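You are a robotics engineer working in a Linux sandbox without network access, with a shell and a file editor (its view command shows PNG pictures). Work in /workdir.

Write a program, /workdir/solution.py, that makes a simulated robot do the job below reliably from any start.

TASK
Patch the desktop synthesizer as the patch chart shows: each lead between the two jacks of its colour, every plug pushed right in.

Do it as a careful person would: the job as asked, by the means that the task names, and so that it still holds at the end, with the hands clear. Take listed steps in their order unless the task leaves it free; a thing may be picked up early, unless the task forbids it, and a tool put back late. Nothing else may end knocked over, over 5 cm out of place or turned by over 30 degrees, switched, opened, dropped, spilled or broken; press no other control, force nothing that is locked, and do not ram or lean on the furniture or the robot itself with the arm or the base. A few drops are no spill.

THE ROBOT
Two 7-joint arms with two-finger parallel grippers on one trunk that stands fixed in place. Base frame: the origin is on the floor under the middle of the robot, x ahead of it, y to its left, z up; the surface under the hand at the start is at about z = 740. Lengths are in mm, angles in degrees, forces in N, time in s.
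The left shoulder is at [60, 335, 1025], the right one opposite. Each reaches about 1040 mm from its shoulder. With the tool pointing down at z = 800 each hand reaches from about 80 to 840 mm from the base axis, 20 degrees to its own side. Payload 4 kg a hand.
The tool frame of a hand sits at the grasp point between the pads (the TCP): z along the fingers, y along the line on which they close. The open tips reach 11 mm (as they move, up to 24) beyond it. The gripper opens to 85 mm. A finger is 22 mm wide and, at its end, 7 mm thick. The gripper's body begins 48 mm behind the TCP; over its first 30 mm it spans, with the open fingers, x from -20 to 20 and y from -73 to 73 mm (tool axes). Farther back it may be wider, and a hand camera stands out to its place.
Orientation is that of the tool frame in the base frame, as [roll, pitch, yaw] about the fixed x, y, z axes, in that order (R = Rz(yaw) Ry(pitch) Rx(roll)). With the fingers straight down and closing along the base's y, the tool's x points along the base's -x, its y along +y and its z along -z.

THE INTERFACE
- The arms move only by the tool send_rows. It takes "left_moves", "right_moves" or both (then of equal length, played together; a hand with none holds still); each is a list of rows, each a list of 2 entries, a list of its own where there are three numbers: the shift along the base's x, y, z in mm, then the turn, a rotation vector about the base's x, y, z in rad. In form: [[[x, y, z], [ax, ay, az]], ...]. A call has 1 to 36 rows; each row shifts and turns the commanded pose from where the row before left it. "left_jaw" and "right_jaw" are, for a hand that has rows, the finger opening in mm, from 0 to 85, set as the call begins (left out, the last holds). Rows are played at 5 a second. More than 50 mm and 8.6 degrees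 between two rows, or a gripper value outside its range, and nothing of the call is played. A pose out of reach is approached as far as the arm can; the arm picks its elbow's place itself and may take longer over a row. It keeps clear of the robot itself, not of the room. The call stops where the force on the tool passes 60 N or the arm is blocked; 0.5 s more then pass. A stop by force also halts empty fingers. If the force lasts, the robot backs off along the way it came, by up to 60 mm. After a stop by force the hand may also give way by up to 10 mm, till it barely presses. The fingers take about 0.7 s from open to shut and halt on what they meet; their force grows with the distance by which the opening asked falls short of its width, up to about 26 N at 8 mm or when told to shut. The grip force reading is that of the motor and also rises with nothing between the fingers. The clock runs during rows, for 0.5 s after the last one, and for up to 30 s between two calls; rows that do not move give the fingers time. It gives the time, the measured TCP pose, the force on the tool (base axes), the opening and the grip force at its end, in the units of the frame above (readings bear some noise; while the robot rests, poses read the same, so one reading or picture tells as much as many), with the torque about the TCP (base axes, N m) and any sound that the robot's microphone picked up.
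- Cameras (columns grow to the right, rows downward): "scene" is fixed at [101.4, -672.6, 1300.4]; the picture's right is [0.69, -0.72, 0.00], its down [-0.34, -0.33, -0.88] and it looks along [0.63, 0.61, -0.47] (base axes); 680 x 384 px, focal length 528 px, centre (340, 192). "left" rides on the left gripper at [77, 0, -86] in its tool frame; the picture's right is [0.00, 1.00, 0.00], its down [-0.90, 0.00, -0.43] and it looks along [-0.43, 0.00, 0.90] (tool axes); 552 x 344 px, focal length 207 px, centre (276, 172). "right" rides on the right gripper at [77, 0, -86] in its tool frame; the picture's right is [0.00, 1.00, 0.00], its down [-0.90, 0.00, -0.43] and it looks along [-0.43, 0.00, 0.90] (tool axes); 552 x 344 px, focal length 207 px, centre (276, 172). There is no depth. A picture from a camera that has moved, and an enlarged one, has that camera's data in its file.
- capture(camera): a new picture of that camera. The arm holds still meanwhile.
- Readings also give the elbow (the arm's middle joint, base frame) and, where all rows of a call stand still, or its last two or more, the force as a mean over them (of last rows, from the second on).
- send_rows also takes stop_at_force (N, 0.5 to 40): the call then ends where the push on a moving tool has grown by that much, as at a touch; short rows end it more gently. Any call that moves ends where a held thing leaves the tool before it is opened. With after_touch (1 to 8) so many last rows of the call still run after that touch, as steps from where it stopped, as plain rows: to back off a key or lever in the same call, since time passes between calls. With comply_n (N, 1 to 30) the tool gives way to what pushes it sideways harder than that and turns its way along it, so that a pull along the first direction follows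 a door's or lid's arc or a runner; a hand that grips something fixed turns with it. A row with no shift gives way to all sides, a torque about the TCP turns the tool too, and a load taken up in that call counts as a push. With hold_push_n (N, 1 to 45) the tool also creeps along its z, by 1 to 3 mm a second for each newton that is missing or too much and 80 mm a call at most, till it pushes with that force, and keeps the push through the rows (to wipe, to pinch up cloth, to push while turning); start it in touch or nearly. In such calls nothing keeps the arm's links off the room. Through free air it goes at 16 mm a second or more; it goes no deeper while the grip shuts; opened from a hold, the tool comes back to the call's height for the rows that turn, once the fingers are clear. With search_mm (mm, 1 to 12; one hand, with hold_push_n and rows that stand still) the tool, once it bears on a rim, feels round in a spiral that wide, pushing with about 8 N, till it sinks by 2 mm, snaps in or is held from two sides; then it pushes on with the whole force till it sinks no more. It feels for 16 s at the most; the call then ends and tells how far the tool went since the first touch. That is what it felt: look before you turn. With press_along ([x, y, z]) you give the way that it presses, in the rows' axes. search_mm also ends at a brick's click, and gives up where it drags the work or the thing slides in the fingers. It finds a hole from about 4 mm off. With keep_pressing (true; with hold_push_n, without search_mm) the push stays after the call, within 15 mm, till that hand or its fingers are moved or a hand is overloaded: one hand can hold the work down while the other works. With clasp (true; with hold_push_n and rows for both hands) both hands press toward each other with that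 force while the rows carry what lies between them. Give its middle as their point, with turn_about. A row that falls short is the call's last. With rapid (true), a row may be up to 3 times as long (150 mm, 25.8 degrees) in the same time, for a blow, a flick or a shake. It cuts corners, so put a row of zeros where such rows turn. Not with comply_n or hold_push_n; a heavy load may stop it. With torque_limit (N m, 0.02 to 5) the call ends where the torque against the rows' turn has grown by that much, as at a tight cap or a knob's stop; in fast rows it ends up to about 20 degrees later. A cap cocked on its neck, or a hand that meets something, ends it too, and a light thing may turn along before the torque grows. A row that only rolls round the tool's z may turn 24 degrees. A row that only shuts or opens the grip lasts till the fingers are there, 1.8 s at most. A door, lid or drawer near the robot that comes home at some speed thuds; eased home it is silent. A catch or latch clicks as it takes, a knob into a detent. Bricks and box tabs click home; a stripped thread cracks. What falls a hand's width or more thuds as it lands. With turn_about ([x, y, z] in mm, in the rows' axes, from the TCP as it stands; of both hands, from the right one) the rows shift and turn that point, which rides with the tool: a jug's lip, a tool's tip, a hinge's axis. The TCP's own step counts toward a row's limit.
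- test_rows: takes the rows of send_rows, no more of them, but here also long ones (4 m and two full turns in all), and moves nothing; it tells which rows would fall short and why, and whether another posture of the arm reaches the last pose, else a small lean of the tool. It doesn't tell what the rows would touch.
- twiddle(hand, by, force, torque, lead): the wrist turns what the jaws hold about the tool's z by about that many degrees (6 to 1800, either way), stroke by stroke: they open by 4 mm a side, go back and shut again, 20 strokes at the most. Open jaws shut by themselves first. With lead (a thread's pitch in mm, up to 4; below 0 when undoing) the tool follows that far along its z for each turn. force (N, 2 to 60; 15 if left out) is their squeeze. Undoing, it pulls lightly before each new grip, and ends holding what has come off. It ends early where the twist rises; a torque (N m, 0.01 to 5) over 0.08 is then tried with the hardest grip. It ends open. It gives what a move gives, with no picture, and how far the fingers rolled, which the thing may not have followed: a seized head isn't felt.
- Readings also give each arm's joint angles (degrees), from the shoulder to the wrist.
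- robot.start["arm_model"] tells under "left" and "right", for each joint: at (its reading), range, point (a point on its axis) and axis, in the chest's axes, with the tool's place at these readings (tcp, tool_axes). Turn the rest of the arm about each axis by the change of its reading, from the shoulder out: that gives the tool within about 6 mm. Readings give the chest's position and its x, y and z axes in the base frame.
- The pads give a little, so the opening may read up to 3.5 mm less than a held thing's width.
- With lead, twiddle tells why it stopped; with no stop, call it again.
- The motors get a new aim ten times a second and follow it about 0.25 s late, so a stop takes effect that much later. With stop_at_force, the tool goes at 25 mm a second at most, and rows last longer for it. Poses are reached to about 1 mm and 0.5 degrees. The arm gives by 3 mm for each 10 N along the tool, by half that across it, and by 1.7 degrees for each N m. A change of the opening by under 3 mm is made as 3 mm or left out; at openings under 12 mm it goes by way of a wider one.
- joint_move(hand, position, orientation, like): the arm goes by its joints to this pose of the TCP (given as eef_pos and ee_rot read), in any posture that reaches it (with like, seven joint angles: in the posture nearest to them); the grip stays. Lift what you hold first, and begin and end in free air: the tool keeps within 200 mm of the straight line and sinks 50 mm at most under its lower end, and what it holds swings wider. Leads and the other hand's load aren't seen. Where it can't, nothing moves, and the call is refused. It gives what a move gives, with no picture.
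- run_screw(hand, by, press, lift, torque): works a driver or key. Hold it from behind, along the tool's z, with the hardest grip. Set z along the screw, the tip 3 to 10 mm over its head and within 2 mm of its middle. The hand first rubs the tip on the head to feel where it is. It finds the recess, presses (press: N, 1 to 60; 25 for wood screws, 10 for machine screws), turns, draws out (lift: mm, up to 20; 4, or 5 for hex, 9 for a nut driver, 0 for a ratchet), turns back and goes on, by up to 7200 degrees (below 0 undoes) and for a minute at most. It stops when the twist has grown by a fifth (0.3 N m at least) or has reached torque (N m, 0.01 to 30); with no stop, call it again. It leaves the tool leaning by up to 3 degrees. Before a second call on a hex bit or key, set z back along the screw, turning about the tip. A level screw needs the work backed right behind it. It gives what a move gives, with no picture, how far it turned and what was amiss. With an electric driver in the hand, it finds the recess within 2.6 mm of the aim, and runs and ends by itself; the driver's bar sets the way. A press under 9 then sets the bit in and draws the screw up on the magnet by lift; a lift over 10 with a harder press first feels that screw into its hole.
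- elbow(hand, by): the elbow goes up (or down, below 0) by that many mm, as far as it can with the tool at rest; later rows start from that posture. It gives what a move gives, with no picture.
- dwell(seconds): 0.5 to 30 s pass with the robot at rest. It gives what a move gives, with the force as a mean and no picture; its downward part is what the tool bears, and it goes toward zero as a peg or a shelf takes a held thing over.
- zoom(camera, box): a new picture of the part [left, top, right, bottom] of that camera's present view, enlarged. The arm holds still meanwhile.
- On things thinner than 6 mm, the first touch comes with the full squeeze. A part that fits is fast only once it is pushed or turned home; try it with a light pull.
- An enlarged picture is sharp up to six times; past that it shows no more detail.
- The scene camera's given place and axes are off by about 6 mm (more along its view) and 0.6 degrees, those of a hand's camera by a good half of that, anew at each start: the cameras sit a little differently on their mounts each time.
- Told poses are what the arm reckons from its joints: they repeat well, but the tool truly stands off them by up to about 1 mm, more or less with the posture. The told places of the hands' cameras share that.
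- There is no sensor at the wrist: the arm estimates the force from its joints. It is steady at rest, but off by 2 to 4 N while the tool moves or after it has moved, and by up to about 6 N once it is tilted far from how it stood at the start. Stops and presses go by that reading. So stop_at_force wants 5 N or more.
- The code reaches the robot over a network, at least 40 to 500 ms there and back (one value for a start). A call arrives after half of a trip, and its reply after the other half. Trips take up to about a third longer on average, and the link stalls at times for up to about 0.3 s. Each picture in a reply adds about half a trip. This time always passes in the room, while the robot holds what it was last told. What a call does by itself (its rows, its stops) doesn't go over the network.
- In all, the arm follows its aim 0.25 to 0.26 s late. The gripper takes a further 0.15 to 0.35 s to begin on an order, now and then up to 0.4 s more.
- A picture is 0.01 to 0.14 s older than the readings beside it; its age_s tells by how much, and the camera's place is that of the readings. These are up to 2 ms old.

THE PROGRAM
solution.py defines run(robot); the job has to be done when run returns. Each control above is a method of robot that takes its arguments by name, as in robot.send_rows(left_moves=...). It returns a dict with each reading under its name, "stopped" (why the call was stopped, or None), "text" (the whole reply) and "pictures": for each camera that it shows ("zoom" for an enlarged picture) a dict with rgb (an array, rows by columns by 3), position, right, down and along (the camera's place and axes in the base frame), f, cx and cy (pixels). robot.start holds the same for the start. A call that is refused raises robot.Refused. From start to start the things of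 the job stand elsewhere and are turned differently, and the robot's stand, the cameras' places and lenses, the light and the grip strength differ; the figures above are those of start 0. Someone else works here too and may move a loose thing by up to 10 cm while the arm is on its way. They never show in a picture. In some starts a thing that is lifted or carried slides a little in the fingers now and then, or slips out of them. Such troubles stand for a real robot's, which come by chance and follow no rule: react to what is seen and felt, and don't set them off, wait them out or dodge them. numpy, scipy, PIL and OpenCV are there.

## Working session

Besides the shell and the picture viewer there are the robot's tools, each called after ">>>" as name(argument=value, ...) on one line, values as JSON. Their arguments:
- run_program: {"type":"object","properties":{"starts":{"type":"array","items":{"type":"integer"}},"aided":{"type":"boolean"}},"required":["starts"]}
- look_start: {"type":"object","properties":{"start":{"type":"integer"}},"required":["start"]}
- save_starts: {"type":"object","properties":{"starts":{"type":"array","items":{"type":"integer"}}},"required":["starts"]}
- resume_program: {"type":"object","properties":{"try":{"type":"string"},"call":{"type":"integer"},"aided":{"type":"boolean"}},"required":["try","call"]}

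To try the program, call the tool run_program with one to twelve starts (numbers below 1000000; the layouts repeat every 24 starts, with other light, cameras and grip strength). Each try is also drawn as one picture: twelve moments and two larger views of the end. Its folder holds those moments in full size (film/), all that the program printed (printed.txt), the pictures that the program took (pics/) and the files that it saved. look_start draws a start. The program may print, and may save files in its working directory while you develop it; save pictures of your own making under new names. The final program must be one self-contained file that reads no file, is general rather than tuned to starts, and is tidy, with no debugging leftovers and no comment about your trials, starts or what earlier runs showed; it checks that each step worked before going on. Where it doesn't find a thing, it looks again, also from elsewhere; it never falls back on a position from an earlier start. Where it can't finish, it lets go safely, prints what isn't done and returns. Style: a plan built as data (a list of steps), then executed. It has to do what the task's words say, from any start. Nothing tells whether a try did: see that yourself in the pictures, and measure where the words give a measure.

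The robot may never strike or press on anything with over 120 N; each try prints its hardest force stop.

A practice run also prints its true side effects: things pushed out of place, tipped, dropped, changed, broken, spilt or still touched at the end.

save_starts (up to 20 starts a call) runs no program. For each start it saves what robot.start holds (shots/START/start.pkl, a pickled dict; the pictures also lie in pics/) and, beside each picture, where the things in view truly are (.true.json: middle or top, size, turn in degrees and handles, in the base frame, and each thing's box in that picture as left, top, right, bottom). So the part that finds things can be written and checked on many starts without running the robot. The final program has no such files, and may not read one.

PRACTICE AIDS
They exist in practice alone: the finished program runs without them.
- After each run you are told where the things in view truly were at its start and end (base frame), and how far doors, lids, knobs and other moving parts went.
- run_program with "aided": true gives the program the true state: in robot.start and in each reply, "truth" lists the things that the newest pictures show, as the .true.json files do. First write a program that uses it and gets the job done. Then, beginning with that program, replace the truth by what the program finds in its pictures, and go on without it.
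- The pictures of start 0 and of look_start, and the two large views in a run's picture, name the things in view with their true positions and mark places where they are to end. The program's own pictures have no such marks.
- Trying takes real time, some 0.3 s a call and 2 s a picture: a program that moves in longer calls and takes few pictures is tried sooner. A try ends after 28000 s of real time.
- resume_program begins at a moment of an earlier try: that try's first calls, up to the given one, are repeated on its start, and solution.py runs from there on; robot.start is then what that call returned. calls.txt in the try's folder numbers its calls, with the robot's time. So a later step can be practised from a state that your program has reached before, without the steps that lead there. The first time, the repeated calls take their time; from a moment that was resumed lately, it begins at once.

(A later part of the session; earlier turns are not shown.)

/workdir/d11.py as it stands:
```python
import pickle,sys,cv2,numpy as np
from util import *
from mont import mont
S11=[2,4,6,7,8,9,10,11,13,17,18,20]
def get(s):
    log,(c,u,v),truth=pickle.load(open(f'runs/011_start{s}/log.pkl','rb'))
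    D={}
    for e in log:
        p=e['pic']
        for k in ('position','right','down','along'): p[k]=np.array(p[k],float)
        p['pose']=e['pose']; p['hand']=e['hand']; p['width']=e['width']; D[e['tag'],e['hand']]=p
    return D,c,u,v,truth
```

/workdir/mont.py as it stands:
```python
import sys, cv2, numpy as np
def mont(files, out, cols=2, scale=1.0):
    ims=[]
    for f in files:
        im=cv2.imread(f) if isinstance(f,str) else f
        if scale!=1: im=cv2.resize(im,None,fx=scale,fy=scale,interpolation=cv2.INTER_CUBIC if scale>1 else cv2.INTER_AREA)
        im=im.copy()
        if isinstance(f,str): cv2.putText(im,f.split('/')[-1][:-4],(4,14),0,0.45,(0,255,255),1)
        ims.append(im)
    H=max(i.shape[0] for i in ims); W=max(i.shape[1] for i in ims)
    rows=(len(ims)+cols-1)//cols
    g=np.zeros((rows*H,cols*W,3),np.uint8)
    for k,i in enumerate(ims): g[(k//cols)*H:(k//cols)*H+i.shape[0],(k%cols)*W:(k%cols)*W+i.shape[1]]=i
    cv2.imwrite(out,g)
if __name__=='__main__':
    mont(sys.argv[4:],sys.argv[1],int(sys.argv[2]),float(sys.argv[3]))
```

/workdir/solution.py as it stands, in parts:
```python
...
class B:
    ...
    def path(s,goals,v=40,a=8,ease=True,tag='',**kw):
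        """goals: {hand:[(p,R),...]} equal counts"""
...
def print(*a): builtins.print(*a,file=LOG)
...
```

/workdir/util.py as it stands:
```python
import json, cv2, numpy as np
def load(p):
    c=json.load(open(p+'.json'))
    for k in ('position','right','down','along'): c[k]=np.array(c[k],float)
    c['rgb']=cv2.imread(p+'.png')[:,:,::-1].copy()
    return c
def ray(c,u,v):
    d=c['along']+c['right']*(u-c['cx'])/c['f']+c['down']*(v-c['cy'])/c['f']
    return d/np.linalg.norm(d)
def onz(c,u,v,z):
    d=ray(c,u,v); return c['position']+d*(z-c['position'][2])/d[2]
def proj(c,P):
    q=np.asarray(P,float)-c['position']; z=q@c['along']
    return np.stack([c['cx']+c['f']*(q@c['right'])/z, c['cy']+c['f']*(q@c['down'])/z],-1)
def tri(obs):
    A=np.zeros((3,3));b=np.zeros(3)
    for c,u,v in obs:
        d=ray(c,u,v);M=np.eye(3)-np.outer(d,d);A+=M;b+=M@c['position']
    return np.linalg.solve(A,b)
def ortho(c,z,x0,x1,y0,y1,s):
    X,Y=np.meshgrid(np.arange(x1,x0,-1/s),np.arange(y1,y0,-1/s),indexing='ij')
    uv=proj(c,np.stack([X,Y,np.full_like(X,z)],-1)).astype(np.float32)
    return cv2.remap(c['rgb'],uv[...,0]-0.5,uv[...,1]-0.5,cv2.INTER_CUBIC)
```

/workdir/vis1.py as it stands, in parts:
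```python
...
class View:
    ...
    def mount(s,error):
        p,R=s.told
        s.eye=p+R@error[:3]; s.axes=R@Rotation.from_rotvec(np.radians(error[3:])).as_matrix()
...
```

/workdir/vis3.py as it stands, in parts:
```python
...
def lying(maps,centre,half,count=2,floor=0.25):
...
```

```bash
cd /workdir && cat > s1_vision.py <<'E'
"""Patches the desktop synthesizer as its patch chart shows.

One hand lifts a lead by a plug, the other catches the plug that dangles, and each
pushes its plug into the jack that the chart marks with the lead's colour.
Lengths are in mm, angles in degrees, forces in N.
"""
from collections import namedtuple

import cv2
import numpy as np
from scipy.optimize import least_squares
from scipy.spatial.transform import Rotation, Slerp

UP = np.array([0., 0., 1.])

# The synthesizer: jacks about its middle, front row first, each row from the left.
JACKS = np.array([[x, 157.5 - 35 * column, 0] for x in (-60, -12) for column in range(10)])
PANEL_OVER_BOARD = 46.0
PANEL_GUESS = np.array([700., 80., 800.])

# A plug, measured from the middle of its body.
RADIUS, HALF_BODY, PIN = 6.0, 12.0, 14.0
TO_TIP = HALF_BODY + PIN

# The chart's inks, relative to its paper.
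INKS = {'white': (1.02, 1.04, 1.06), 'green': (.25, .68, .35), 'yellow': (1.01, .88, .22),
        'red': (.87, .26, .24), 'pink': (1.04, .64, .86), 'orange': (1.01, .56, .22),
        'purple': (.57, .34, .82), 'blue': (.24, .42, .89)}
UNUSED_JACK = (.58, .59, .58)

Plug = namedtuple('Plug', 'centre axis score')


# ---------------------------------------------------------------- geometry

def unit(v):
    v = np.asarray(v, float)
    return v / np.linalg.norm(v, axis=-1, keepdims=True)


def ramp(x, low, high):
    return np.clip((x - low) / (high - low), 0, 1)


def about_z(angle):
    return Rotation.from_euler('z', angle, degrees=True).as_matrix()


def heading(angle):
    return about_z(angle)[:, 0]


def bearing(v):
    return float(np.degrees(np.arctan2(v[1], v[0])))


def grid(centre, yaw, half_x, half_y, step):
    """Level grid of points about a centre."""
    x, y = (np.arange(-round(h / step), round(h / step) + 1) * step for h in (half_x, half_y))
    local = np.stack(np.broadcast_arrays(x[:, None], y[None, :], 0.), -1)
    return np.asarray(centre) + local @ about_z(yaw).T


class View:
    """A picture with its camera, corrected for how that sits on its mount."""

    def __init__(self, picture, hand, error):
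        self.rgb = picture['rgb'].astype(np.float32)
        self.hand, self.f = hand, picture['f']
        self.middle = np.array([picture['cx'], picture['cy']])
        self.told = (np.array(picture['position'], float),
                     np.stack([picture['right'], picture['down'], picture['along']], 1))
        self.correct(error)

    def correct(self, error):
        eye, axes = self.told
        self.eye = eye + axes @ error[:3]
        self.axes = axes @ Rotation.from_rotvec(error[3:], degrees=True).as_matrix()

    def project(self, points):
        q = (np.asarray(points) - self.eye) @ self.axes
        return self.middle + self.f * q[..., :2] / np.maximum(q[..., 2:], 1e-3)

    def rays(self, pixels):
        q = (np.asarray(pixels) - self.middle) / self.f
        return unit(np.concatenate([q, np.ones_like(q[..., :1])], -1) @ self.axes.T)

    def sample(self, points, image=None):
        """The picture's values at these places; NaN outside it."""
        image = self.rgb if image is None else image
        pixels = np.clip(self.project(points) - 0.5, -9, 9999).astype(np.float32)
        count = pixels[..., 0].size
        block = np.resize(pixels, (-(-count // 1024), 1024, 2))
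        values = cv2.remap(image, block, None, cv2.INTER_LINEAR, borderValue=(np.nan,) * 4)
        return values.reshape(-1, image.shape[2])[:count].reshape(*pixels.shape[:-1], -1)


# ---------------------------------------------------------------- the synthesizer

def find_panel(views):
    """Rough middle and yaw of a dark panel between two red cheeks, or None."""
    best, pose = 1.3, None
    for yaw in range(-14, 15, 2):
        points = grid(PANEL_GUESS, yaw, 260, 480, 2.)
        red, dark = [], []
        for view in views:
            rgb = view.sample(points)
            light = rgb.sum(-1) + 10
            red.append(ramp(rgb[..., 0] / light, 0.45, 0.55))
            dark.append(ramp(light / np.nanpercentile(light, 90), 0.75, 0.6)
                        * ramp(np.ptp(rgb, axis=-1) / (rgb.max(-1) + 5), 0.5, 0.4))
        red, dark = (np.nan_to_num(np.fmax.reduce(np.array(m))) for m in (red, dark))
        cheek = cv2.blur(red, (4, 94)) - 0.5 * cv2.blur(red, (4, 120))
        score = 2 * np.minimum(np.roll(cheek, 92, 1), np.roll(cheek, -92, 1)) + cv2.blur(dark, (176, 94))
        if score.max() > best:
            best, pose = score.max(), (points[np.unravel_index(score.argmax(), score.shape)], yaw)
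    return pose


def jack_response(view, points, step):
    """How much each point of a grid looks like a dark hole in a nut."""
    r = np.hypot(*np.mgrid[-8:8.01:step, -8:8.01:step])
    ring = (ramp(r, 1.5, 2.3) * (1 - 0.65 * ramp(r, 5.1, 5.9))).astype(np.float32)
    grey = np.sqrt(view.sample(points).sum(-1))
    smooth = cv2.GaussianBlur(np.nan_to_num(grey), (0, 0), 0.5 / step)
    response = np.pad(cv2.matchTemplate(smooth, ring, cv2.TM_CCOEFF_NORMED), len(ring) // 2)
    response[cv2.dilate(np.isnan(grey).astype(np.uint8), np.ones_like(ring, np.uint8)) > 0] = 0
    return response


def find_jack_rows(views, centre, yaw):
    """Middle and yaw at which the rows of jacks fit the pictures, or None."""
    points = grid(centre, yaw, 110, 200, 0.5)
    response = np.max([jack_response(view, points, 0.5) for view in views], 0)
    response = np.clip(cv2.dilate(response, np.ones((7, 7), np.uint8)), 0, 1) ** 2
    dx, dy = np.mgrid[-25:25.1, -14:14.1]
    best, pose = 0.3, None
    for turn in np.arange(-4, 4.1, 0.5):
        jacks = JACKS @ about_z(turn).T
        i = np.rint((dx[..., None] + jacks[:, 0] + 110) * 2).astype(int)
        j = np.rint((dy[..., None] + jacks[:, 1] + 200) * 2).astype(int)
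        score = cv2.blur(response[i, j].mean(-1), (3, 3))
        k = np.unravel_index(score.argmax(), score.shape)
        if score[k] > best:
            best, pose = score[k], (centre + about_z(yaw) @ [dx[k], dy[k], 0], yaw + turn)
    return pose


def spot_jacks(view, jacks, within=7):
    """The empty jacks that show near where they are expected: {number: place}."""
    found = {}
    for number, jack in enumerate(jacks):
        if unit(view.eye - jack)[2] < 0.4:
            continue
        points = grid(jack, 0, 8 + within, 8 + within, 0.25)
        response = jack_response(view, points, 0.25)
        k = np.unravel_index(response.argmax(), response.shape)
        if response[k] > 0.6:
            found[number] = points[k]
    return found


def adjust(views, centre, yaw):
    """Fits the panel's pose and both cameras' mounting errors to the jacks seen."""
    expected = centre + JACKS @ about_z(yaw).T
    seen = [spot_jacks(view, expected) for view in views]
    if any(sum(len(s) >= 4 for v, s in zip(views, seen) if v.hand == hand) < 2 for hand in ('left', 'right')):
        return None
    pixels = [view.project(np.reshape(list(s.values()), (-1, 3))) for view, s in zip(views, seen)]

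    def misfit(x):
        jacks = x[:3] + JACKS @ about_z(x[3]).T
        terms = [x[4:16] / np.tile([2.5] * 3 + [0.3] * 3, 2)]
        for view, numbers, pixel, slack in zip(views, seen, pixels, x[16:].reshape(-1, 6)):
            view.correct((x[4:10] if view.hand == 'left' else x[10:16]) + slack)
            shown = jacks[list(numbers)]
            distance = np.linalg.norm(shown - view.eye, axis=1, keepdims=True)
            error = ((view.project(shown) - pixel) * distance / view.f / 0.25).ravel()
            terms += [slack / ([0.4] * 3 + [0.06] * 3), error / (1 + (error / 3) ** 2) ** 0.25]
        return np.concatenate(terms)

    x = least_squares(misfit, np.r_[centre, yaw, np.zeros(12 + 6 * len(views))]).x
    note('adjust', [len(s) for s in seen], x[:16], misfit(x).std())  #dev
    return (x[:3], x[3], {'left': x[4:10], 'right': x[10:16]}) if misfit(x).std() < 1.2 else None


# ---------------------------------------------------------------- the chart

def disc(size):
    return cv2.getStructuringElement(cv2.MORPH_ELLIPSE, (size, size))


def largest_hull(mask, least):
    """Convex hull of the largest patch that is at least so many pixels wide."""
    mask = cv2.morphologyEx(mask.astype(np.uint8), cv2.MORPH_OPEN, disc(least))
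    shapes = cv2.findContours(mask, cv2.RETR_EXTERNAL, cv2.CHAIN_APPROX_SIMPLE)[0]
    hull = cv2.convexHull(max(shapes, key=cv2.contourArea)) if shapes else []
    return hull if len(hull) >= 4 and cv2.contourArea(hull) > 3000 else None


def chart_diagram(view):
    """The chart's drawing of the panel, upright and relative to the paper; and the paper's colour."""
    rgb = cv2.GaussianBlur(view.rgb, (0, 0), 0.8)
    grey = rgb.min(-1).astype(np.uint8)
    bright = cv2.threshold(grey, 0, 1, cv2.THRESH_OTSU)[1] > 0
    hull = largest_hull(bright, 5)
    if hull is None:
        return None
    sheet = cv2.erode(cv2.fillConvexPoly(np.zeros_like(grey), hull, 1), disc(7)) > 0
    v, u = np.mgrid[:grey.shape[0], :grey.shape[1]] / 300.
    terms = np.stack([np.ones_like(u), u, v, u * u, u * v, v * v], -1)
    paper = sheet & bright
    for _ in range(12):
        white = terms @ np.linalg.lstsq(terms[paper], rgb[paper], rcond=None)[0]
        ratio = (rgb / np.maximum(white, 1)).astype(np.float32)
        paper = sheet & (ratio.mean(-1) > 0.975) & (ratio.min(-1) > 0.9)
    hull = largest_hull(sheet & (cv2.morphologyEx(ratio.mean(-1), cv2.MORPH_CLOSE, disc(9)) < 0.93), 7)
    if hull is None:
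        return None
    corners = cv2.approxPolyN(hull.astype(np.float32), 4).reshape(-1, 2)
    if len(corners) != 4:
        return None
    rays = view.rays(corners + 0.5)
    downward = np.argsort(-rays[:, 2] / rays[:, 0])
    order = [k for edge in (downward[:2], downward[2:]) for k in sorted(edge, key=lambda k: -bearing(rays[k]))]
    warp = cv2.getPerspectiveTransform(corners[order], np.float32([[0, 0], [400, 0], [0, 200], [400, 200]]))
    return cv2.warpPerspective(ratio, warp, (400, 200)), np.median(white[sheet], 0)


def read_chart(view):
    """({colour: its two jacks}, the paper's colour), or None where the chart isn't clear."""
    found = chart_diagram(view)
    if found is None:
        return None
    diagram, paper = found
    names, inks = [*INKS, None], np.array([*INKS.values(), UNUSED_JACK])
    patch = {}
    for number in range(len(JACKS)):
        u, v = round(25.3 + 38.8 * (number % 10)), (163, 113)[number // 10]
        distance = np.linalg.norm(inks - diagram[v - 4:v + 5, u - 4:u + 5].mean((0, 1)), axis=1)
        if distance.min() > 0.22:
            return None
        patch.setdefault(names[distance.argmin()], []).append(number)
    patch.pop(None, None)
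    return (patch, paper) if patch and all(len(pair) == 2 for pair in patch.values()) else None


# ---------------------------------------------------------------- plugs

# Outline of a plug as (along the pin, across): body sides, strain relief, front rim, rear rim.
SIDES = np.array([(s, k * r) for s, r in [(10, 6), (6, 6), (2, 6), (-2, 6), (-6, 6), (-10, 6), (-15, 3.7), (-18, 3.2)]
                  for k in (-1, 1)])
RIMS = np.array([(12, -4), (12, -1.5), (12, 1.5), (12, 4), (-12, -5.1), (-12, 5.1)])
CORE = np.array([(s, x) for s in (-9, -3, 3, 9) for x in (-3, 0, 3)])
PARTS = np.array([0, 1] * 6 + [3, 4] * 2 + [2] * 4 + [3, 4])[:, None] == np.arange(5)


def chroma(rgb):
    r, g, b = np.moveaxis(np.asarray(rgb), -1, 0)
    return ((r - g) / 2 ** .5 + 1j * (r + g - 2 * b) / 6 ** .5) / (r + g + b + 0.03)


def colour_map(view, colour, paper):
    """Per pixel: two chroma values, the lightness, and the likeness to a lead's colour."""
    rgb = cv2.GaussianBlur(view.rgb, (0, 0), 0.8) / paper
    tint, light = chroma(rgb), rgb.mean(-1)
    if colour == 'white':
        like = ramp(abs(tint), 0.075, 0.04) * ramp(light, 0.2, 0.45)
    else:
        q = tint / chroma(INKS[colour])
        like = ramp(abs(np.angle(q)), 0.40, 0.22) * ramp(abs(q), 0.38, 0.6) * ramp(rgb.max(-1), 0.03, 0.08)
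    return np.dstack([tint.real, tint.imag, 0.12 * np.log(light + 0.05), like]).astype(np.float32)


def outline(eye, centre, axis, gap):
    """Points in a plug's body, just inside its outline and just outside, as seen from the eye."""
    centre, axis = centre[..., None, :], axis[..., None, :]
    sight = unit(centre - eye)
    across = unit(np.cross(axis, sight))
    ahead, depth = np.cross(sight, across), np.cross(across, axis)
    depth = depth * np.sign(np.sum(depth * ahead, -1, keepdims=True))

    def place(table):
        return centre + table[:, :1] * axis + table[:, 1:] * across

    end = np.sign(RIMS[:, :1])
    edge = np.concatenate([place(SIDES), place(RIMS) + end * depth * np.sqrt(RADIUS ** 2 - RIMS[:, 1:] ** 2)], -2)
    outward = np.concatenate([np.sign(SIDES[:, 1:]) * across, end * ahead], -2)
    return place(CORE), edge - gap * outward, edge + gap * outward


def plug_score(maps, centre, axis, gap):
    """How well plugs at these poses explain the pictures, about 0.5 to 0.8 for a true one."""
    total = 0
    for view, image in maps:
        core, inner, outer = (view.sample(points, image) for points in outline(view.eye, centre, axis, gap))
        own = core[..., :3].mean(-2, keepdims=True)
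        step = np.linalg.norm(outer[..., :3] - own, axis=-1) - np.linalg.norm(inner[..., :3] - own, axis=-1)
        parts = np.nan_to_num(step / (abs(step) + 0.04)) @ (PARTS / PARTS.sum(0))
        total = total + np.nan_to_num(core[..., 3]).mean(-1) * (0.6 * parts.mean(-1) + 0.4 * parts.min(-1))
    return total / len(maps)


def fit_plug(maps, centre, axis, shifts, tilts):
    """Refines a plug's pose; shifts and tilts span how far off its centre and axis may be."""
    shifts, tilts = np.reshape(shifts, (-1, 3)), np.reshape(tilts, (-1, 3))
    rng, k = np.random.default_rng(0), len(shifts)
    mean = np.zeros(k + len(tilts))
    spread = np.eye(len(mean))
    for gap in np.geomspace(2.0, 0.6, 9):
        x = rng.multivariate_normal(mean, spread, 400)
        score = plug_score(maps, centre + x[:, :k] @ shifts, unit(axis + x[:, k:] @ tilts), gap)
        best = x[np.argsort(-score)[:40]]
        mean, spread = best.mean(0), 1.5 * np.cov(best.T).reshape(spread.shape) + 0.05 * spread
    centre, axis = centre + mean[:k] @ shifts, unit(axis + mean[k:] @ tilts)
    return Plug(centre, axis, float(plug_score(maps, centre, axis, 1.5)))


def lying_plugs(maps, centre, half_x, half_y):
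    """Plugs that lie level at the height of this centre and near it, the clearest first."""
    view, image = maps[0]
    points = grid(centre, 0, half_x, half_y, 1.5)
    like = np.nan_to_num(view.sample(points, image)[..., 3])
    x, y = np.mgrid[-18:19, -18:19] * 1.5
    angles, responses = np.arange(0, 360, 15), []
    for angle in angles:
        c, s, _ = heading(angle)
        along, across = x * c + y * s, abs(y * c - x * s)
        inside = (abs(along) < 12) & (across < 5.5) | (along <= -12) & (along > -22) & (across < 2.5)
        around = ((abs(along + 1) < 21) & (across < 11) & ~((abs(along) < 14) & (across < 7.5))
                  & ~((along < 0) & (across < 5)))
        responses.append(cv2.filter2D(like, -1, (inside / inside.sum() - around / around.sum()).astype(np.float32)))
    response, turn, found = np.max(responses, 0), np.argmax(responses, 0), []
    for _ in range(5):
        k = np.unravel_index(response.argmax(), response.shape)
        if response[k] < 0.3:
            break
        response[np.linalg.norm(points - points[k], axis=-1) < 11] = 0
        axis = heading(angles[turn[k]])
        plug = max((fit_plug(maps, points[k], way * axis, 2 * np.eye(3)[:2], 0.15 * np.cross(UP, axis))
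                    for way in (1, -1)), key=lambda p: p.score)
        if plug.score > 0.3 and all(np.linalg.norm(plug.centre - p.centre) > 10 for p in found):
            found.append(plug)
    return sorted(found, key=lambda p: -p.score)


def hanging_plug(maps, guess):
    """The plug that hangs pin down near the guess."""
    level, upright = np.arange(-68, 69, 4.), np.arange(-48, 49, 4.)
    points = guess + np.stack(np.meshgrid(level, level, upright), -1).reshape(-1, 3)
    like = sum(np.nan_to_num(view.sample(points, image)[:, 3]) for view, image in maps)
    points = points[np.argsort(-like)[:6000]]
    score = plug_score(maps, points, np.tile(-UP, (len(points), 1)), 3.)
    return fit_plug(maps, points[score.argmax()], -UP, 2.5 * np.eye(3), 0.06 * np.eye(3)[:2])


E
cat > s2_arms.py <<'E'
# ---------------------------------------------------------------- the arms

SIDE = {'left': 1, 'right': -1}
OTHER = {'left': 'right', 'right': 'left'}
SHOULDER = {hand: np.array([60., 335. * side, 1025.]) for hand, side in SIDE.items()}
POSTURE = [-10, 35, -50, 95, 45, 55, 130]
WRIST_BEHIND_TCP, LONGEST_REACH = 309.5, 712.0
CAMERA = np.array([77., 0., -86.])
CAMERA_AXES = np.array([[0, -.903, -.429], [1, 0, 0], [0, -.429, .903]])
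STILL = [[0, 0, 0], [0, 0, 0]]

# A plug is held aslant of the fingers, so that its cable clears the palm and its pin the fingertips.
SLANT = 35.0
PIN_WAY = np.array([np.sin(np.radians(SLANT)), 0, np.cos(np.radians(SLANT))])
BESIDE_PIN = np.array([PIN_WAY[2], 0, -PIN_WAY[0]])
FINGER_CORNER = np.array([-11., 0., 24.])
PICKED_AT = FINGER_CORNER + 5.0 * BESIDE_PIN + 4.5 * PIN_WAY
CAUGHT_AT = -11.5 * BESIDE_PIN + 18.5 * PIN_WAY


class Trouble(Exception):
    """A step did not work out."""


def tool_axes(z, x):
    z = unit(z)
    x = unit(x - z * (x @ z))
    return np.stack([x, np.cross(z, x), z], 1)


def leaning(azimuth, lean=SLANT):
    """Fingers down, leaning so that they point toward the azimuth, the camera underneath."""
    lean = np.radians(lean)
    return tool_axes(heading(azimuth) * np.sin(lean) - UP * np.cos(lean), -UP)


def scooping(azimuth, dip=SLANT):
    """Fingers toward the azimuth and dipping by so much, the camera on top."""
    dip = np.radians(dip)
    return tool_axes(heading(azimuth) * np.cos(dip) - UP * np.sin(dip), UP)


def between(first, second, share):
    return Slerp([0, 1], Rotation.from_matrix([first, second]))(share).as_matrix()


def stretch(hand, position, axes):
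    """Distance from the shoulder to the wrist at this pose of the tool."""
    return np.linalg.norm(position - WRIST_BEHIND_TCP * axes[:, 2] - SHOULDER[hand])


class Arms:
    """Moves the hands and takes their pictures."""

    def __init__(self, robot):
        self.robot, self.reading = robot, robot.start
        self.mount = {hand: np.zeros(6) for hand in SIDE}
        self.lens = {hand: robot.start['pictures'][hand] for hand in SIDE}

    def pose(self, hand):
        return (np.array(self.reading[hand + '_eef_pos']),
                Rotation.from_euler('xyz', self.reading[hand + '_ee_rot'], degrees=True).as_matrix())

    def width(self, hand):
        return self.reading[hand + '_width']

    def send(self, rows, jaws=None, **options):
        options.update({hand + '_moves': moves for hand, moves in rows.items()})
        options.update({hand + '_jaw': width for hand, width in (jaws or {}).items()})
        self.reading = self.robot.send_rows(**options)
        report(self.reading, rows)  #dev

    def grip(self, hand, width):
        self.send({hand: [STILL]}, {hand: width})

    def wait(self, seconds):
        self.reading = self.robot.dwell(seconds=seconds)

    def rows_through(self, ways, speed):
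        """Rows that take the hands through their poses together, starting and ending softly."""
        ways = {hand: [self.pose(hand), *way] for hand, way in ways.items()}
        places = {hand: np.array([p for p, _ in way], float) for hand, way in ways.items()}
        turns = {hand: Rotation.from_matrix([axes for _, axes in way]) for hand, way in ways.items()}
        legs = [np.linalg.norm(np.diff(p, axis=0), axis=1) / speed for p in places.values()]
        legs += [np.degrees((r[1:] * r[:-1].inv()).magnitude()) / 8.3 for r in turns.values()]
        knots = np.r_[0, np.cumsum(np.max(legs, 0) + 1e-6)]
        easing = 3 if knots[-1] > 3 else 0
        count = int(np.ceil(knots[-1] + easing))
        pace = np.minimum(np.minimum(np.arange(count) + 1, count - np.arange(count)), easing + 1)
        times = np.minimum(np.r_[0, np.cumsum(pace)] / pace.sum() * knots[-1], knots[-1])
        rows = {}
        for hand in ways:
            shifts = np.diff([np.interp(times, knots, p) for p in places[hand].T]).T
            axes = Slerp(knots, turns[hand])(times)
            rows[hand] = np.stack([shifts, (axes[1:] * axes[:-1].inv()).as_rotvec()], 1).tolist()
        return rows

    def move(self, ways, speed=48., jaws=None, **options):
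        """Takes each hand through its list of (position, axes); tells whether all arrived."""
        rows = self.rows_through(ways, speed)
        for first in range(0, len(next(iter(rows.values()))), 36):
            self.send({hand: moves[first:first + 36] for hand, moves in rows.items()}, jaws, **options)
            if self.reading['stopped']:
                return False
        return all(self.is_at(hand, *way[-1]) for hand, way in ways.items())

    def is_at(self, hand, position, axes):
        here, turned = self.pose(hand)
        return np.linalg.norm(here - position) < 4 and Rotation.from_matrix(turned @ axes.T).magnitude() < 0.05

    def unwind(self, hand, position, axes):
        """Goes to a pose in free air by the joints, into the usual posture."""
        try:
            self.reading = self.robot.joint_move(
                hand=hand, position=list(map(float, position)), like=POSTURE,
                orientation=Rotation.from_matrix(axes).as_euler('xyz', degrees=True).tolist())
            report(self.reading, [hand], 'unwind')  #dev
        except self.robot.Refused:
            note('unwind refused')  #dev
            self.move({hand: [(position, axes)]})

    def look(self, hand, point=None, size=None):
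        """A picture from a hand: the whole view, or enlarged to so many mm about a point."""
        if point is None:
            reply = self.robot.capture(camera=hand)
            picture = reply['pictures'][hand]
        else:
            position, axes = self.pose(hand)
            lens = self.lens[hand]
            middle = np.array([lens['cx'], lens['cy']])
            q = ((point - position) @ axes - CAMERA) @ CAMERA_AXES
            depth = max(q[2], 1.)
            half = middle * np.clip(lens['f'] * size / depth / 2 / middle[1], 1 / 6, 1)
            pixel = np.clip(middle + lens['f'] * q[:2] / depth, half, 2 * middle - half)
            reply = self.robot.zoom(camera=hand, box=[int(v) for v in (*(pixel - half), *(pixel + half))])
            picture = reply['pictures']['zoom']
        keep(picture, hand, self, reply)  #dev
        return View(picture, hand, self.mount[hand])


E
cat > s3_job.py <<'E'
# ---------------------------------------------------------------- the job

class Job:
    """What is known of the scene, and the steps of the plan."""

    def __init__(self, robot):
        self.arms = Arms(robot)
        self.centre, self.yaw = None, 0.
        self.patch, self.paper = {}, {}
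        self.lying = {}
        self.held = {}
        self.seated = {}

    @property
    def jacks(self):
        return self.centre + JACKS @ about_z(self.yaw).T

    @property
    def board(self):
        return self.centre[2] - PANEL_OVER_BOARD

    def near_synth(self, x, y, z):
        return self.centre + about_z(self.yaw) @ [x, y, z]

    def rest(self, hand):
        return np.array([540., 0.6 * self.centre[1] + 270 * SIDE[hand], self.centre[2] + 220]), leaning(0, 25)

    def maps(self, views, colour):
        return [(view, colour_map(view, colour, self.paper[view.hand])) for view in views]

    def both(self, pose_of, **options):
        return self.arms.move({hand: [pose_of(side)] for hand, side in SIDE.items()}, **options)

    # ---- looking the scene over

    def find_synth(self):
        arms = self.arms
        for hand, side in SIDE.items():
            if abs(arms.reading[hand + '_joint angles'][2] - POSTURE[2]) > 80:
                arms.unwind(hand, [500, 60 + 270 * side, 1080], leaning(0, 15))
        for x, spread, z in ((560, 200, 1020), (600, 130, 1100), (520, 280, 1100)):
            self.both(lambda side: ([x, 60 + spread * side, z], leaning(0, 15)), jaws={'left': 85, 'right': 85})
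            pose = find_panel([arms.look(hand) for hand in SIDE])
            if pose:
                self.centre, self.yaw = pose
                return
        raise Trouble('the synthesizer was not found')

    def read_the_chart(self):
        readings = []
        for x, y, z, size in ((-70, 130, 320, 340), (-50, 100, 290, 420), (-90, 170, 350, 480)):
            self.both(lambda side: (self.near_synth(x, y * side, z), leaning(-10 * side)))
            for hand in SIDE:
                found = read_chart(self.arms.look(hand, self.near_synth(245, 0, 60), size))
                if found:
                    readings.append(found[0])
                    self.paper[hand] = found[1]
            note('chart', readings, self.paper)  #dev
            if readings and len(self.paper) == 2 and readings.count(readings[-1]) >= 2:
                self.patch = readings[-1]
                return
        raise Trouble('the chart could not be read')

    def measure_jacks(self):
        arms = self.arms

        def pictures(pose_of, size):
            self.both(pose_of)
            return [arms.look(hand, self.near_synth(-35, 70 * side, 0), size) for hand, side in SIDE.items()]

        for shift in (0, -20, 20):
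            arms.mount = {hand: np.zeros(6) for hand in SIDE}
            views = pictures(lambda side: (self.near_synth(shift - 60, 110 * side, 100), leaning(0, 12)), 170)
            pose = find_jack_rows(views, self.centre, self.yaw)
            if not pose:
                continue
            views += pictures(lambda side: (self.near_synth(shift - 90, 100 * side, 95), leaning(-25 * side)), 150)
            views += pictures(lambda side: (self.near_synth(shift - 40, 190 * side, 130), scooping(-75 * side, 60)), 200)
            fit = adjust(views, *pose)
            if fit:
                self.centre, self.yaw, arms.mount = fit
                return
        raise Trouble('the jacks were not found')

    def find_leads(self):
        self.both(lambda side: (self.near_synth(-30, 350 * side, 150), scooping(-72 * side, 55)))
        found = {colour: [] for colour in self.patch}
        for hand, side in SIDE.items():
            middle = self.near_synth(0, 280 * side, RADIUS - PANEL_OVER_BOARD)
            view = self.arms.look(hand, middle, 240)
            for colour in found:
                found[colour] += [plug for plug in lying_plugs(self.maps([view], colour), middle, 210, 130)
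                                  if not self.on_synth(plug.centre)]
        self.lying = {colour: sorted(plugs, key=lambda p: -p.score)[:2] for colour, plugs in found.items()}
        note('lying', {c: [(p.centre.round(), round(p.score, 2)) for p in found[c]] for c in found})  #dev
        self.arms.move({hand: [self.rest(hand)] for hand in SIDE})

    def on_synth(self, point):
        x, y, _ = (point - self.centre) @ about_z(self.yaw)
        return abs(x) < 125 and abs(y) < 200

    # ---- taking a lead in both hands

    def scoop_pose(self, hand, plug):
        """The grasp of a lying plug, the tool turned as far as the arm's reach asks."""
        for turn in range(0, 46, 3):
            azimuth = bearing(plug.axis) + turn * SIDE[hand]
            axes = scooping(azimuth)
            position = plug.centre - UP - axes @ PICKED_AT
            if stretch(hand, position, axes) < LONGEST_REACH:
                break
        return position, axes, azimuth

    def pick(self, colour):
        arms = self.arms
        plug = min(self.lying[colour], key=lambda p: p.centre[0])
        hand = 'left' if plug.centre[1] > self.centre[1] else 'right'
        side = SIDE[hand]
        position, axes, azimuth = self.scoop_pose(hand, plug)
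        hover = position - 55 * axes[:, 2] + 15 * UP
        arms.move({hand: [(np.array([560, position[1], self.board + 240]), scooping(-50 * side, 45)),
                          (hover + 60 * UP, axes), (hover, axes)]}, jaws={hand: 30})
        seen = lying_plugs(self.maps([arms.look(hand, plug.centre, 90)], colour), plug.centre, 25, 25)
        note('pick', colour, plug, seen)  #dev
        if not seen:
            raise Trouble(f'the {colour} plug is no longer where it was seen')
        plug = min(seen, key=lambda p: np.linalg.norm(p.centre - plug.centre))
        position, axes, azimuth = self.scoop_pose(hand, plug)
        arms.move({hand: [(position + 18 * UP, axes), (position - 0.3 * UP, axes)]}, 12)
        arms.grip(hand, 0)
        if not self.holds_plug(hand):
            raise Trouble(f'the {colour} plug was not gripped')
        self.held[hand] = Plug(PICKED_AT, PIN_WAY, 0)
        back, upright = -40 * plug.axis, leaning(-15 * side)
        arms.move({hand: [(position + 60 * UP, axes),
                          (position + 200 * UP + back, between(axes, upright, 0.4)),
                          (position + 370 * UP + back, upright),
                          (np.array([540, position[1], self.board + 460]), leaning(-25 * side)),
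                          self.hang_pose(hand)]})

    def holds_plug(self, hand):
        return 9 < self.arms.width(hand) < 14

    def hang_point(self, hand):
        return np.array([self.centre[0] - 130, np.clip(self.centre[1] + 100 * SIDE[hand], -250, 250), self.centre[2] + 130])

    def hang_pose(self, hand):
        azimuth = -38 * SIDE[hand]
        return self.hang_point(hand) - 66 * heading(azimuth) + 285 * UP, leaning(azimuth)

    def catch(self, colour):
        arms = self.arms
        holder = next(iter(self.held))
        hand = OTHER[holder]
        guess = self.hang_point(holder)
        azimuth = -62 * SIDE[hand]
        axes = leaning(azimuth)
        arms.move({hand: [(guess - axes @ CAUGHT_AT - 95 * heading(azimuth) + 100 * UP, axes)]}, jaws={hand: 46})
        if not self.holds_plug(holder):
            raise Trouble(f'the {colour} lead slipped from the fingers')
        arms.wait(1)
        plug = hanging_plug(self.maps([arms.look(h, guess, 150) for h in (holder, hand)], colour), guess)
        note('hanging', colour, plug, 'off', plug.centre - guess)  #dev
        if plug.score < 0.3:
            raise Trouble(f'the hanging {colour} plug was not seen')
        position = plug.centre - axes @ CAUGHT_AT
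        arms.move({hand: [(position - 45 * heading(azimuth) + 10 * UP, axes), (position, axes)]}, 25)
        arms.grip(hand, 0)
        if not self.holds_plug(hand):
            raise Trouble(f'the hanging {colour} plug was not caught')
        self.held[hand] = Plug(CAUGHT_AT, PIN_WAY, 0)

    # ---- plugging in

    def over(self, hand, jack, offset):
        """Pose that holds the plug upright with its tip at an offset from a jack."""
        held = self.held[hand]
        tip = held.centre + TO_TIP * held.axis
        for turn in range(20, 51, 5):
            axes = leaning(-turn * SIDE[hand])
            if stretch(hand, self.jacks[jack] - axes @ tip, axes) < 690:
                break
        return self.jacks[jack] + offset - axes @ tip, axes

    def depth(self, hand, jack):
        position, axes = self.arms.pose(hand)
        held = self.held[hand]
        return (self.jacks[jack] - position - axes @ (held.centre + TO_TIP * held.axis))[2]

    def plug_in(self, colour):
        arms = self.arms
        jack = dict(zip(SIDE, sorted(self.patch[colour], key=lambda n: n % 10)))
        first, second = sorted(SIDE, key=jack.get)
        apart = self.jacks[jack[second]] - self.jacks[jack[first]]
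        aside = np.array([0, SIDE[second] * max(0, 170 - abs(apart[1])), 0])
        waiting = aside + UP * np.sqrt(max(215 ** 2 - np.sum((apart + aside) ** 2), 60 ** 2))
        arms.move({first: [self.over(first, jack[first], [-40, 0, 220])],
                   second: [self.over(second, jack[second], aside + [-40, 0, 220])]})
        for h in SIDE:  #dev
            arms.look(h, arms.pose(h)[0] + arms.pose(h)[1] @ self.held[h].centre, 70)  #dev
            arms.look(h, arms.pose(OTHER[h])[0] + arms.pose(OTHER[h])[1] @ self.held[OTHER[h]].centre, 70)  #dev
        arms.move({first: [self.over(first, jack[first], 150 * UP), self.over(first, jack[first], 5 * UP)],
                   second: [self.over(second, jack[second], aside + 180 * UP), self.over(second, jack[second], waiting)]}, 32)
        self.insert(first, jack[first], colour)
        behind = next((b for b in (60, 45, 30, 15) if stretch(second, *self.over(second, jack[second], [b, 0, 70])) < LONGEST_REACH), 0)
        arms.move({second: [self.over(second, jack[second], offset) for offset in
                            (aside / 2 + [behind, 0, 130], [behind, 0, 70], [0, 0, 45], [0, 0, 5])]}, 28)
        self.insert(second, jack[second], colour)

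    def insert(self, hand, jack, colour):
        arms = self.arms
        if not self.holds_plug(hand):
            raise Trouble(f'the {colour} plug slipped from the fingers')
        arms.look(hand, self.jacks[jack] + 15 * UP, 90)  #dev
        upright = arms.pose(hand)[1]
        arms.send({hand: [STILL] * 6}, hold_push_n=9, search_mm=5, press_along=[0, 0, -1])
        depth = self.depth(hand, jack)
        note('searched', colour, hand, jack, depth)  #dev
        snapped = 'snap' in arms.reading['text']
        if depth > 3 and not snapped:
            position, axes = arms.pose(hand)
            held = self.held[hand]
            tip = held.centre + TO_TIP * held.axis
            goal = position + (axes - upright) @ tip - (PIN - depth + 7) * UP
            arms.move({hand: [(goal, upright)]}, 2, stop_at_force=24)
            snapped = 'snap' in arms.reading['text']
        note('pushed', colour, hand, jack, self.depth(hand, jack), snapped)  #dev
        say(colour[:3], hand[0], round(depth, 1), round(self.depth(hand, jack), 1), int(snapped))  #dev
        arms.grip(hand, 24)
        del self.held[hand]
        position, axes = arms.pose(hand)
        back = position - 45 * axes[:, 2]
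        arms.move({hand: [(back, axes)]}, 25)
        view = arms.look(hand, self.jacks[jack] + 15 * UP, 90)
        plug = fit_plug(self.maps([view], colour), self.jacks[jack] + 14 * UP, -UP, [3 * UP, axes[:, 1]], [])
        note('standing', plug.centre - self.jacks[jack], plug.score)  #dev
        arms.move({hand: [(back + 150 * UP, axes), self.rest(hand)]}, 42)


def make_plan(job):
    plan = []
    depth_of = {colour: min(p.centre[0] for p in plugs) for colour, plugs in job.lying.items() if plugs}
    for colour in sorted(depth_of, key=lambda c: -depth_of[c]):
        plan += [(job.pick, colour), (job.catch, colour), (job.plug_in, colour)]
    return plan


def run(robot):
    job = Job(robot)
    try:
        for step in (job.find_synth, job.read_the_chart, job.measure_jacks, job.find_leads):
            step()
        for step, colour in make_plan(job):
            note('=====', step.__name__, colour)  #dev
            step(colour)
    except Trouble as trouble:
        print('Not done:', trouble)
    job.both(lambda side: (job.near_synth(-90, 120 * side, 200), leaning(0, 15)))  #dev
    for hand in SIDE:  #dev
        job.arms.look(hand, job.centre, 300)  #dev
    finish()  #dev
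E
cat > s0_dev.py <<'E'


import pickle, time, builtins
np.set_printoptions(precision=2, suppress=True, linewidth=250)
_LOG = open('log.txt', 'w', buffering=1); _T0 = time.time(); _PICS = []; _SAY = []; _STEP = ['']
def note(*a):
    if a and a[0] == '=====': _STEP[0] = ' '.join(map(str, a[1:]))
    builtins.print(*a, file=_LOG)
def say(*a): _SAY.append(' '.join(map(str, a))); note('SAY', *a)
def report(r, hands, tag=''):
    extra = [l for l in r['text'].split('\n') if l and not l.startswith(('left_', 'right_', 'time', 'chest', 'left joints', 'right joints'))]
    for h in hands:
        note(' ', tag, 't', r['time'], h[0], r[h + '_eef_pos'], r[h + '_ee_rot'], 'F', r[h + '_force'], 'w', r[h + '_width'], 'q', [round(q) for q in r[h + '_joint angles']])
    if r['stopped'] or extra: note('   !!', r['stopped'], extra)
def keep(picture, hand, arms, reply):
    meta = {k: v for k, v in picture.items() if k != 'rgb'}
    _PICS.append(dict(pic=meta, png=cv2.imencode('.png', picture['rgb'])[1], hand=hand, mount=arms.mount[hand].copy(), step=_STEP[0],
                      poses={h: arms.pose(h) for h in SIDE}, widths={h: arms.width(h) for h in SIDE}, truth=reply.get('truth'), time=reply.get('time')))
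    with open('views.pkl', 'ab') as f: pickle.dump(_PICS.pop(), f)
    keep.n = getattr(keep, 'n', -1) + 1
    note('  pic', keep.n, hand, 'real', round(time.time() - _T0))
def finish():
    builtins.print(' | '.join(_SAY)[-700:], 'real', round(time.time() - _T0))
E
cat > build.py <<'E'
import sys,re
src=''.join(open(f).read() for f in ('s1_vision.py','s2_arms.py','s3_job.py'))
if len(sys.argv)>1 and sys.argv[1]=='final':
    src=''.join(l for l in src.splitlines(True) if not l.rstrip().endswith('#dev'))
else:
    src+=open('s0_dev.py').read()
    if len(sys.argv)>1: src+=open(sys.argv[1]).read()
compile(src,'solution.py','exec'); open('solution.py','w').write(src); print(len(src.splitlines()),'lines')
E
python3 build.py && cat > t5.py <<'E'
import os; os.chdir('/workdir/v'); import sys; sys.path.insert(0,'/workdir')
import solution as S
os.chdir('/workdir')
from d11 import get,S11
import numpy as np
for s in S11[::3]+[13,18]:
    D,c,u,v,_=get(s); V={k:S.View(p,k[1],np.zeros(6)) for k,p in D.items()}; H=('left','right')
    p=S.find_panel([V['over',h] for h in H]); p=S.find_jack_rows([V['p1',h] for h in H],*p)
    f=S.adjust([V[t,h] for t in ('p1','p2','p3') for h in H],*p); print(s,f[0]-c,f[1],[S.read_chart(V['chart',h])[0] for h in H][0])
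print(open('v/log.txt').read())
E
python3 t5.py
```

```text
780 lines
2 [-0.47  0.03 46.22] -1.5450998920489694 {'green': [0, 14], 'yellow': [1, 12], 'red': [2, 16], 'white': [3, 10], 'orange': [4, 17], 'purple': [5, 19], 'blue': [6, 18], 'pink': [9, 13]}
7 [ 1.5   0.79 45.06] 0.6325427774084786 {'green': [0, 14], 'yellow': [1, 12], 'red': [2, 16], 'white': [3, 10], 'orange': [4, 17], 'purple': [5, 19], 'blue': [6, 18], 'pink': [9, 13]}
10 [-0.1   0.55 46.95] 0.8834962151965818 {'green': [0, 14], 'yellow': [1, 12], 'red': [2, 16], 'white': [3, 10], 'orange': [4, 17], 'purple': [5, 19], 'blue': [6, 18], 'pink': [9, 13]}
17 [ 0.1   0.39 45.86] -1.9267294072413315 {'green': [0, 14], 'yellow': [1, 12], 'red': [2, 16], 'white': [3, 10], 'orange': [4, 17], 'purple': [5, 19], 'blue': [6, 18], 'pink': [9, 13]}
13 [-1.76  0.01 48.64] 1.0967245112953345 {'green': [0, 14], 'yellow': [1, 12], 'red': [2, 16], 'white': [3, 10], 'orange': [4, 17], 'purple': [5, 19], 'blue': [6, 18], 'pink': [9, 13]}
Traceback (most recent call last):
  File "/workdir/t5.py", line 9, in <module>
    f=S.adjust([V[t,h] for t in ('p1','p2','p3') for h in H],*p); print(s,f[0]-c,f[1],[S.read_chart(V['chart',h])[0] for h in H][0])
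                                                                          ~^^^
TypeError: 'NoneType' object is not subscriptable
```

```bash
cd /workdir && cat > t5.py <<'E'
import os; os.chdir('/workdir/v'); import sys; sys.path.insert(0,'/workdir')
import solution as S
os.chdir('/workdir')
from d11 import get,S11
import numpy as np
for s in S11:
    D,c,u,v,_=get(s); V={k:S.View(p,k[1],np.zeros(6)) for k,p in D.items()}; H=('left','right')
    p=S.find_panel([V['over',h] for h in H]); p=S.find_jack_rows([V['p1',h] for h in H],*p)
    f=S.adjust([V[t,h] for t in ('p1','p2','p3') for h in H],*p); print(s,f[0]-c,[S.read_chart(V['chart',h]) is not None for h in H],[S.chart_diagram(V['chart',h]) is not None for h in H])
print(open('v/log.txt').read())
E
python3 t5.py
```

```text
2 [-0.47  0.03 46.22] [True, True] [True, True]
4 [-0.29 -0.03 45.83] [True, True] [True, True]
6 [-0.76 -0.17 47.71] [True, True] [True, True]
7 [ 1.5   0.79 45.06] [True, True] [True, True]
8 [ 0.62 -1.19 46.15] [True, True] [True, True]
9 [-0.47 -0.02 47.48] [True, True] [True, True]
10 [-0.1   0.55 46.95] [True, True] [True, True]
11 [ 0.95 -0.57 45.23] [True, True] [True, True]
13 [-1.76  0.01 48.64] [True, True] [True, True]
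17 [ 0.1   0.39 45.86] [True, True] [True, True]Traceback (most recent call last):
  File "/workdir/t5.py", line 9, in <module>
    f=S.adjust([V[t,h] for t in ('p1','p2','p3') for h in H],*p); print(s,f[0]-c,[S.read_chart(V['chart',h]) is not None for h in H],[S.chart_diagram(V['chart',h]) is not None for h in H])
                                                                          ~^^^
TypeError: 'NoneType' object is not subscriptable
```

```bash
cd /workdir && cat > t6.py <<'E'
import os; os.chdir('/workdir/v'); import sys; sys.path.insert(0,'/workdir')
import solution as S
os.chdir('/workdir')
from d11 import *
ims=[]
for s,h in ((18,'right'),(13,'left'),(9,'right'),(2,'right'),(10,'left')):
    D,c,u,v,_=get(s); J=c+[0,0,46]+S.JACKS@np.stack([u,v,S.UP])
    for t in ('p1','p2','p3'):
        V=S.View(D[t,h],h,np.zeros(6))
        for n in ((7,18,5) if h=='right' else (2,11,4)):
            P=S.grid(J[n],0,15,15,0.25); r=S.jack_response(V,P,0.25)
            im=np.nan_to_num(V.sample(P))[:,:,::-1]; im=np.clip(im*1.6,0,255).astype(np.uint8).copy()
            k=np.unravel_index(r.argmax(),r.shape); cv2.circle(im,(int(k[1]),int(k[0])),1,(0,0,255),-1)
            cv2.putText(im,'%.2f'%r.max(),(2,12),0,0.4,(0,255,255)); ims.append(im)
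mont(ims,'v/a.png',9,1.3)
E
python3 t6.py
```

```text
(no output)
```

View /workdir/v/a.png

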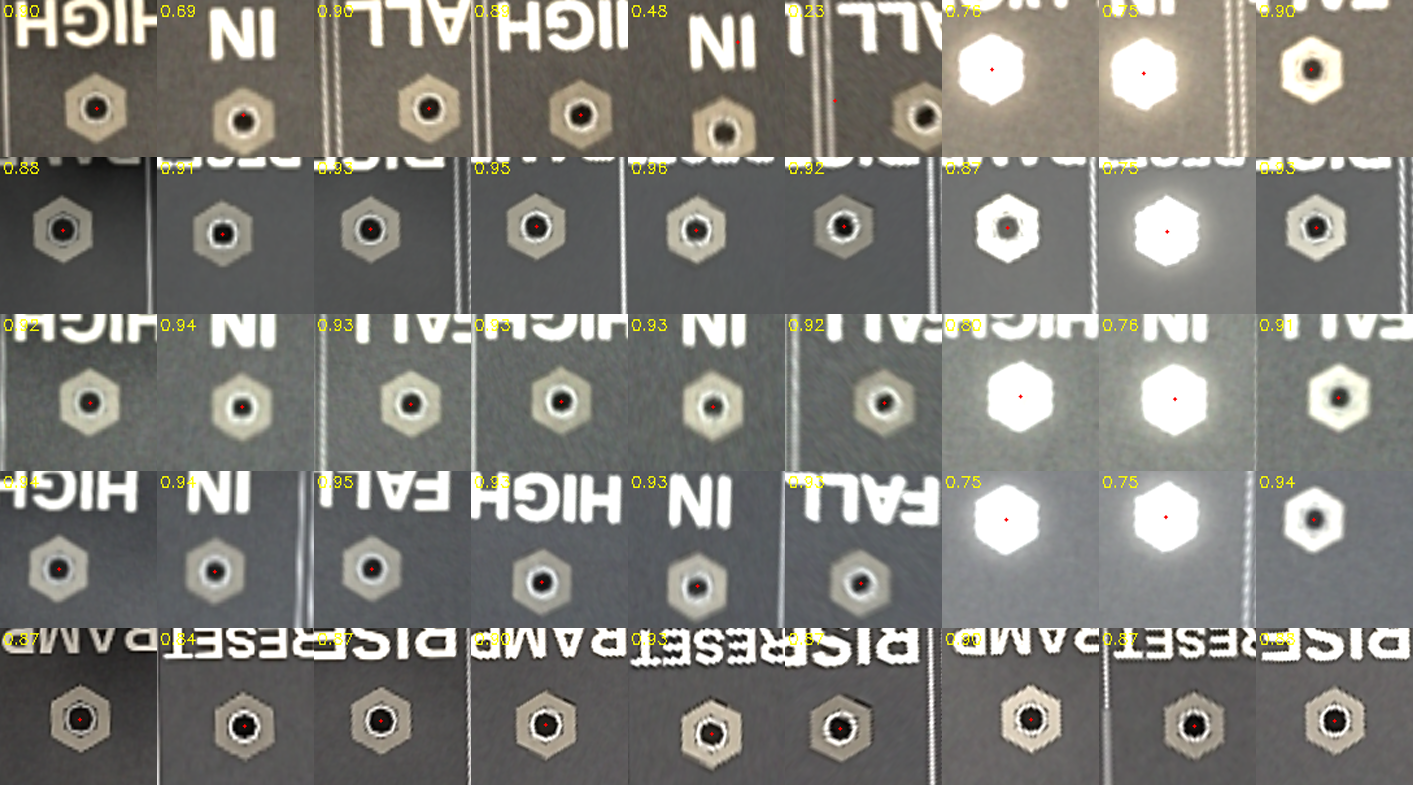

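```bash
cd /workdir && python3 - <<'E'
s=open('s1_vision.py').read()
s=s.replace("def spot_jacks(view, jacks, within=7):","def spot_jacks(view, jacks, within):").replace("if response[k] > 0.6:","if response[k] > 0.72 and np.abs(points[k] - jack).max() < within - 0.5:")
s=s.replace("seen = [spot_jacks(view, expected) for view in views]","seen = [spot_jacks(view, expected, 16) for view in views]")
open('s1_vision.py','w').write(s)
E
python3 build.py; python3 t5.py
```

```text
780 lines
2 [-0.94  0.23 46.53] [True, True] [True, True]
4 [-0.26  0.26 46.35] [True, True] [True, True]
6 [-0.77 -0.15 47.68] [True, True] [True, True]
7 [ 1.57  0.85 44.99] [True, True] [True, True]
8 [ 0.61 -1.19 46.14] [True, True] [True, True]
9 [-0.57  0.02 47.49] [True, True] [True, True]
10 [-0.13  0.52 46.85] [True, True] [True, True]
11 [ 0.95 -0.58 45.21] [True, True] [True, True]
13 [-2.13 -0.36 49.17] [True, True] [True, True]
17 [ 0.1   0.39 45.86] [True, True] [True, True]
18 [-0.72 -0.23 47.31] [True, True] [True, True]
20 [ 0.78  0.52 44.38] [True, True] [True, True]
adjust [13, 13, 13, 14, 11, 11] [698.56 130.23 800.53  -1.65   0.75  -1.73  -0.47  -0.23   0.03   0.01   3.69  -1.43  -3.2    0.48   0.16   0.07] 0.3567124281824353
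adjust [13, 13, 12, 14, 11, 12] [695.24 128.26 800.35  -0.37   1.58   2.68   2.07   0.34   0.37  -0.34   3.28   2.54   1.28  -0.21   0.15  -0.75] 0.48720218734274273
adjust [13, 13, 13, 14, 12, 11] [695.23  75.35 801.68   0.65   0.05   0.79   3.92  -0.08   0.33  -0.47   0.71  -1.7   -3.78  -0.02   0.03   0.06] 0.3910197069578065
adjust [13, 13, 14, 14, 12, 12] [702.57  40.85 798.99   0.67  -3.82  -0.65  -2.63  -0.28   0.    -0.05   1.03   0.58   3.51   0.03   0.17   0.34] 0.4014871093480546
adjust [13, 13, 14, 14, 11, 12] [702.11 217.31 800.14  -2.82   1.88  -2.15  -0.82  -0.06  -0.12  -0.09  -0.17   1.97  -6.79  -0.07  -0.42   0.59] 0.4052469448022787
adjust [13, 13, 12, 13, 12, 11] [699.43  45.02 801.49   0.19   3.44   1.42  -0.12  -0.09  -0.03   0.06  -2.24  -0.88   1.22   0.     0.23  -0.28] 0.368659935233209
adjust [13, 13, 13, 13, 12, 11] [691.87 121.02 800.85   0.85  -1.49  -2.07   3.97   0.15   0.2    0.2   -1.08  -0.19   7.8   -0.04   0.15   0.52] 0.41232232212163084
adjust [13, 13, 13, 13, 12, 12] [686.95  32.92 799.21   1.81  -0.65  -1.26   0.76  -0.15  -0.19   0.53   0.63   1.06   2.77  -0.11  -0.02   0.36] 0.4248056073548589
adjust [13, 13, 13, 12, 11, 11] [692.87  12.64 803.17   1.03   1.28   0.76   0.01  -0.08   0.1   -0.13  -3.8    1.42  -0.81   0.03  -0.26   0.3 ] 0.39106930253749883
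adjust [13, 13, 14, 14, 12, 11] [693.6  115.39 799.86  -1.93   1.06  -1.39   1.29  -0.16   0.05   0.33   3.9    1.65   3.51   0.05   0.3    0.  ] 0.37521137002675853
adjust [13, 13, 14, 12, 12, 11] [691.28  90.27 801.31   1.42  -0.71   1.25  -0.62  -0.2   -0.     0.14  -1.46  -4.84   4.49   0.29  -0.15   0.04] 0.41479458323333573
adjust [13, 13, 13, 14, 12, 11] [690.78  21.52 798.38   2.66  -2.43  -0.06   2.14   0.03   0.08   0.06   3.74  -0.24   2.67   0.06   0.16  -0.05] 0.32961552447596165
```

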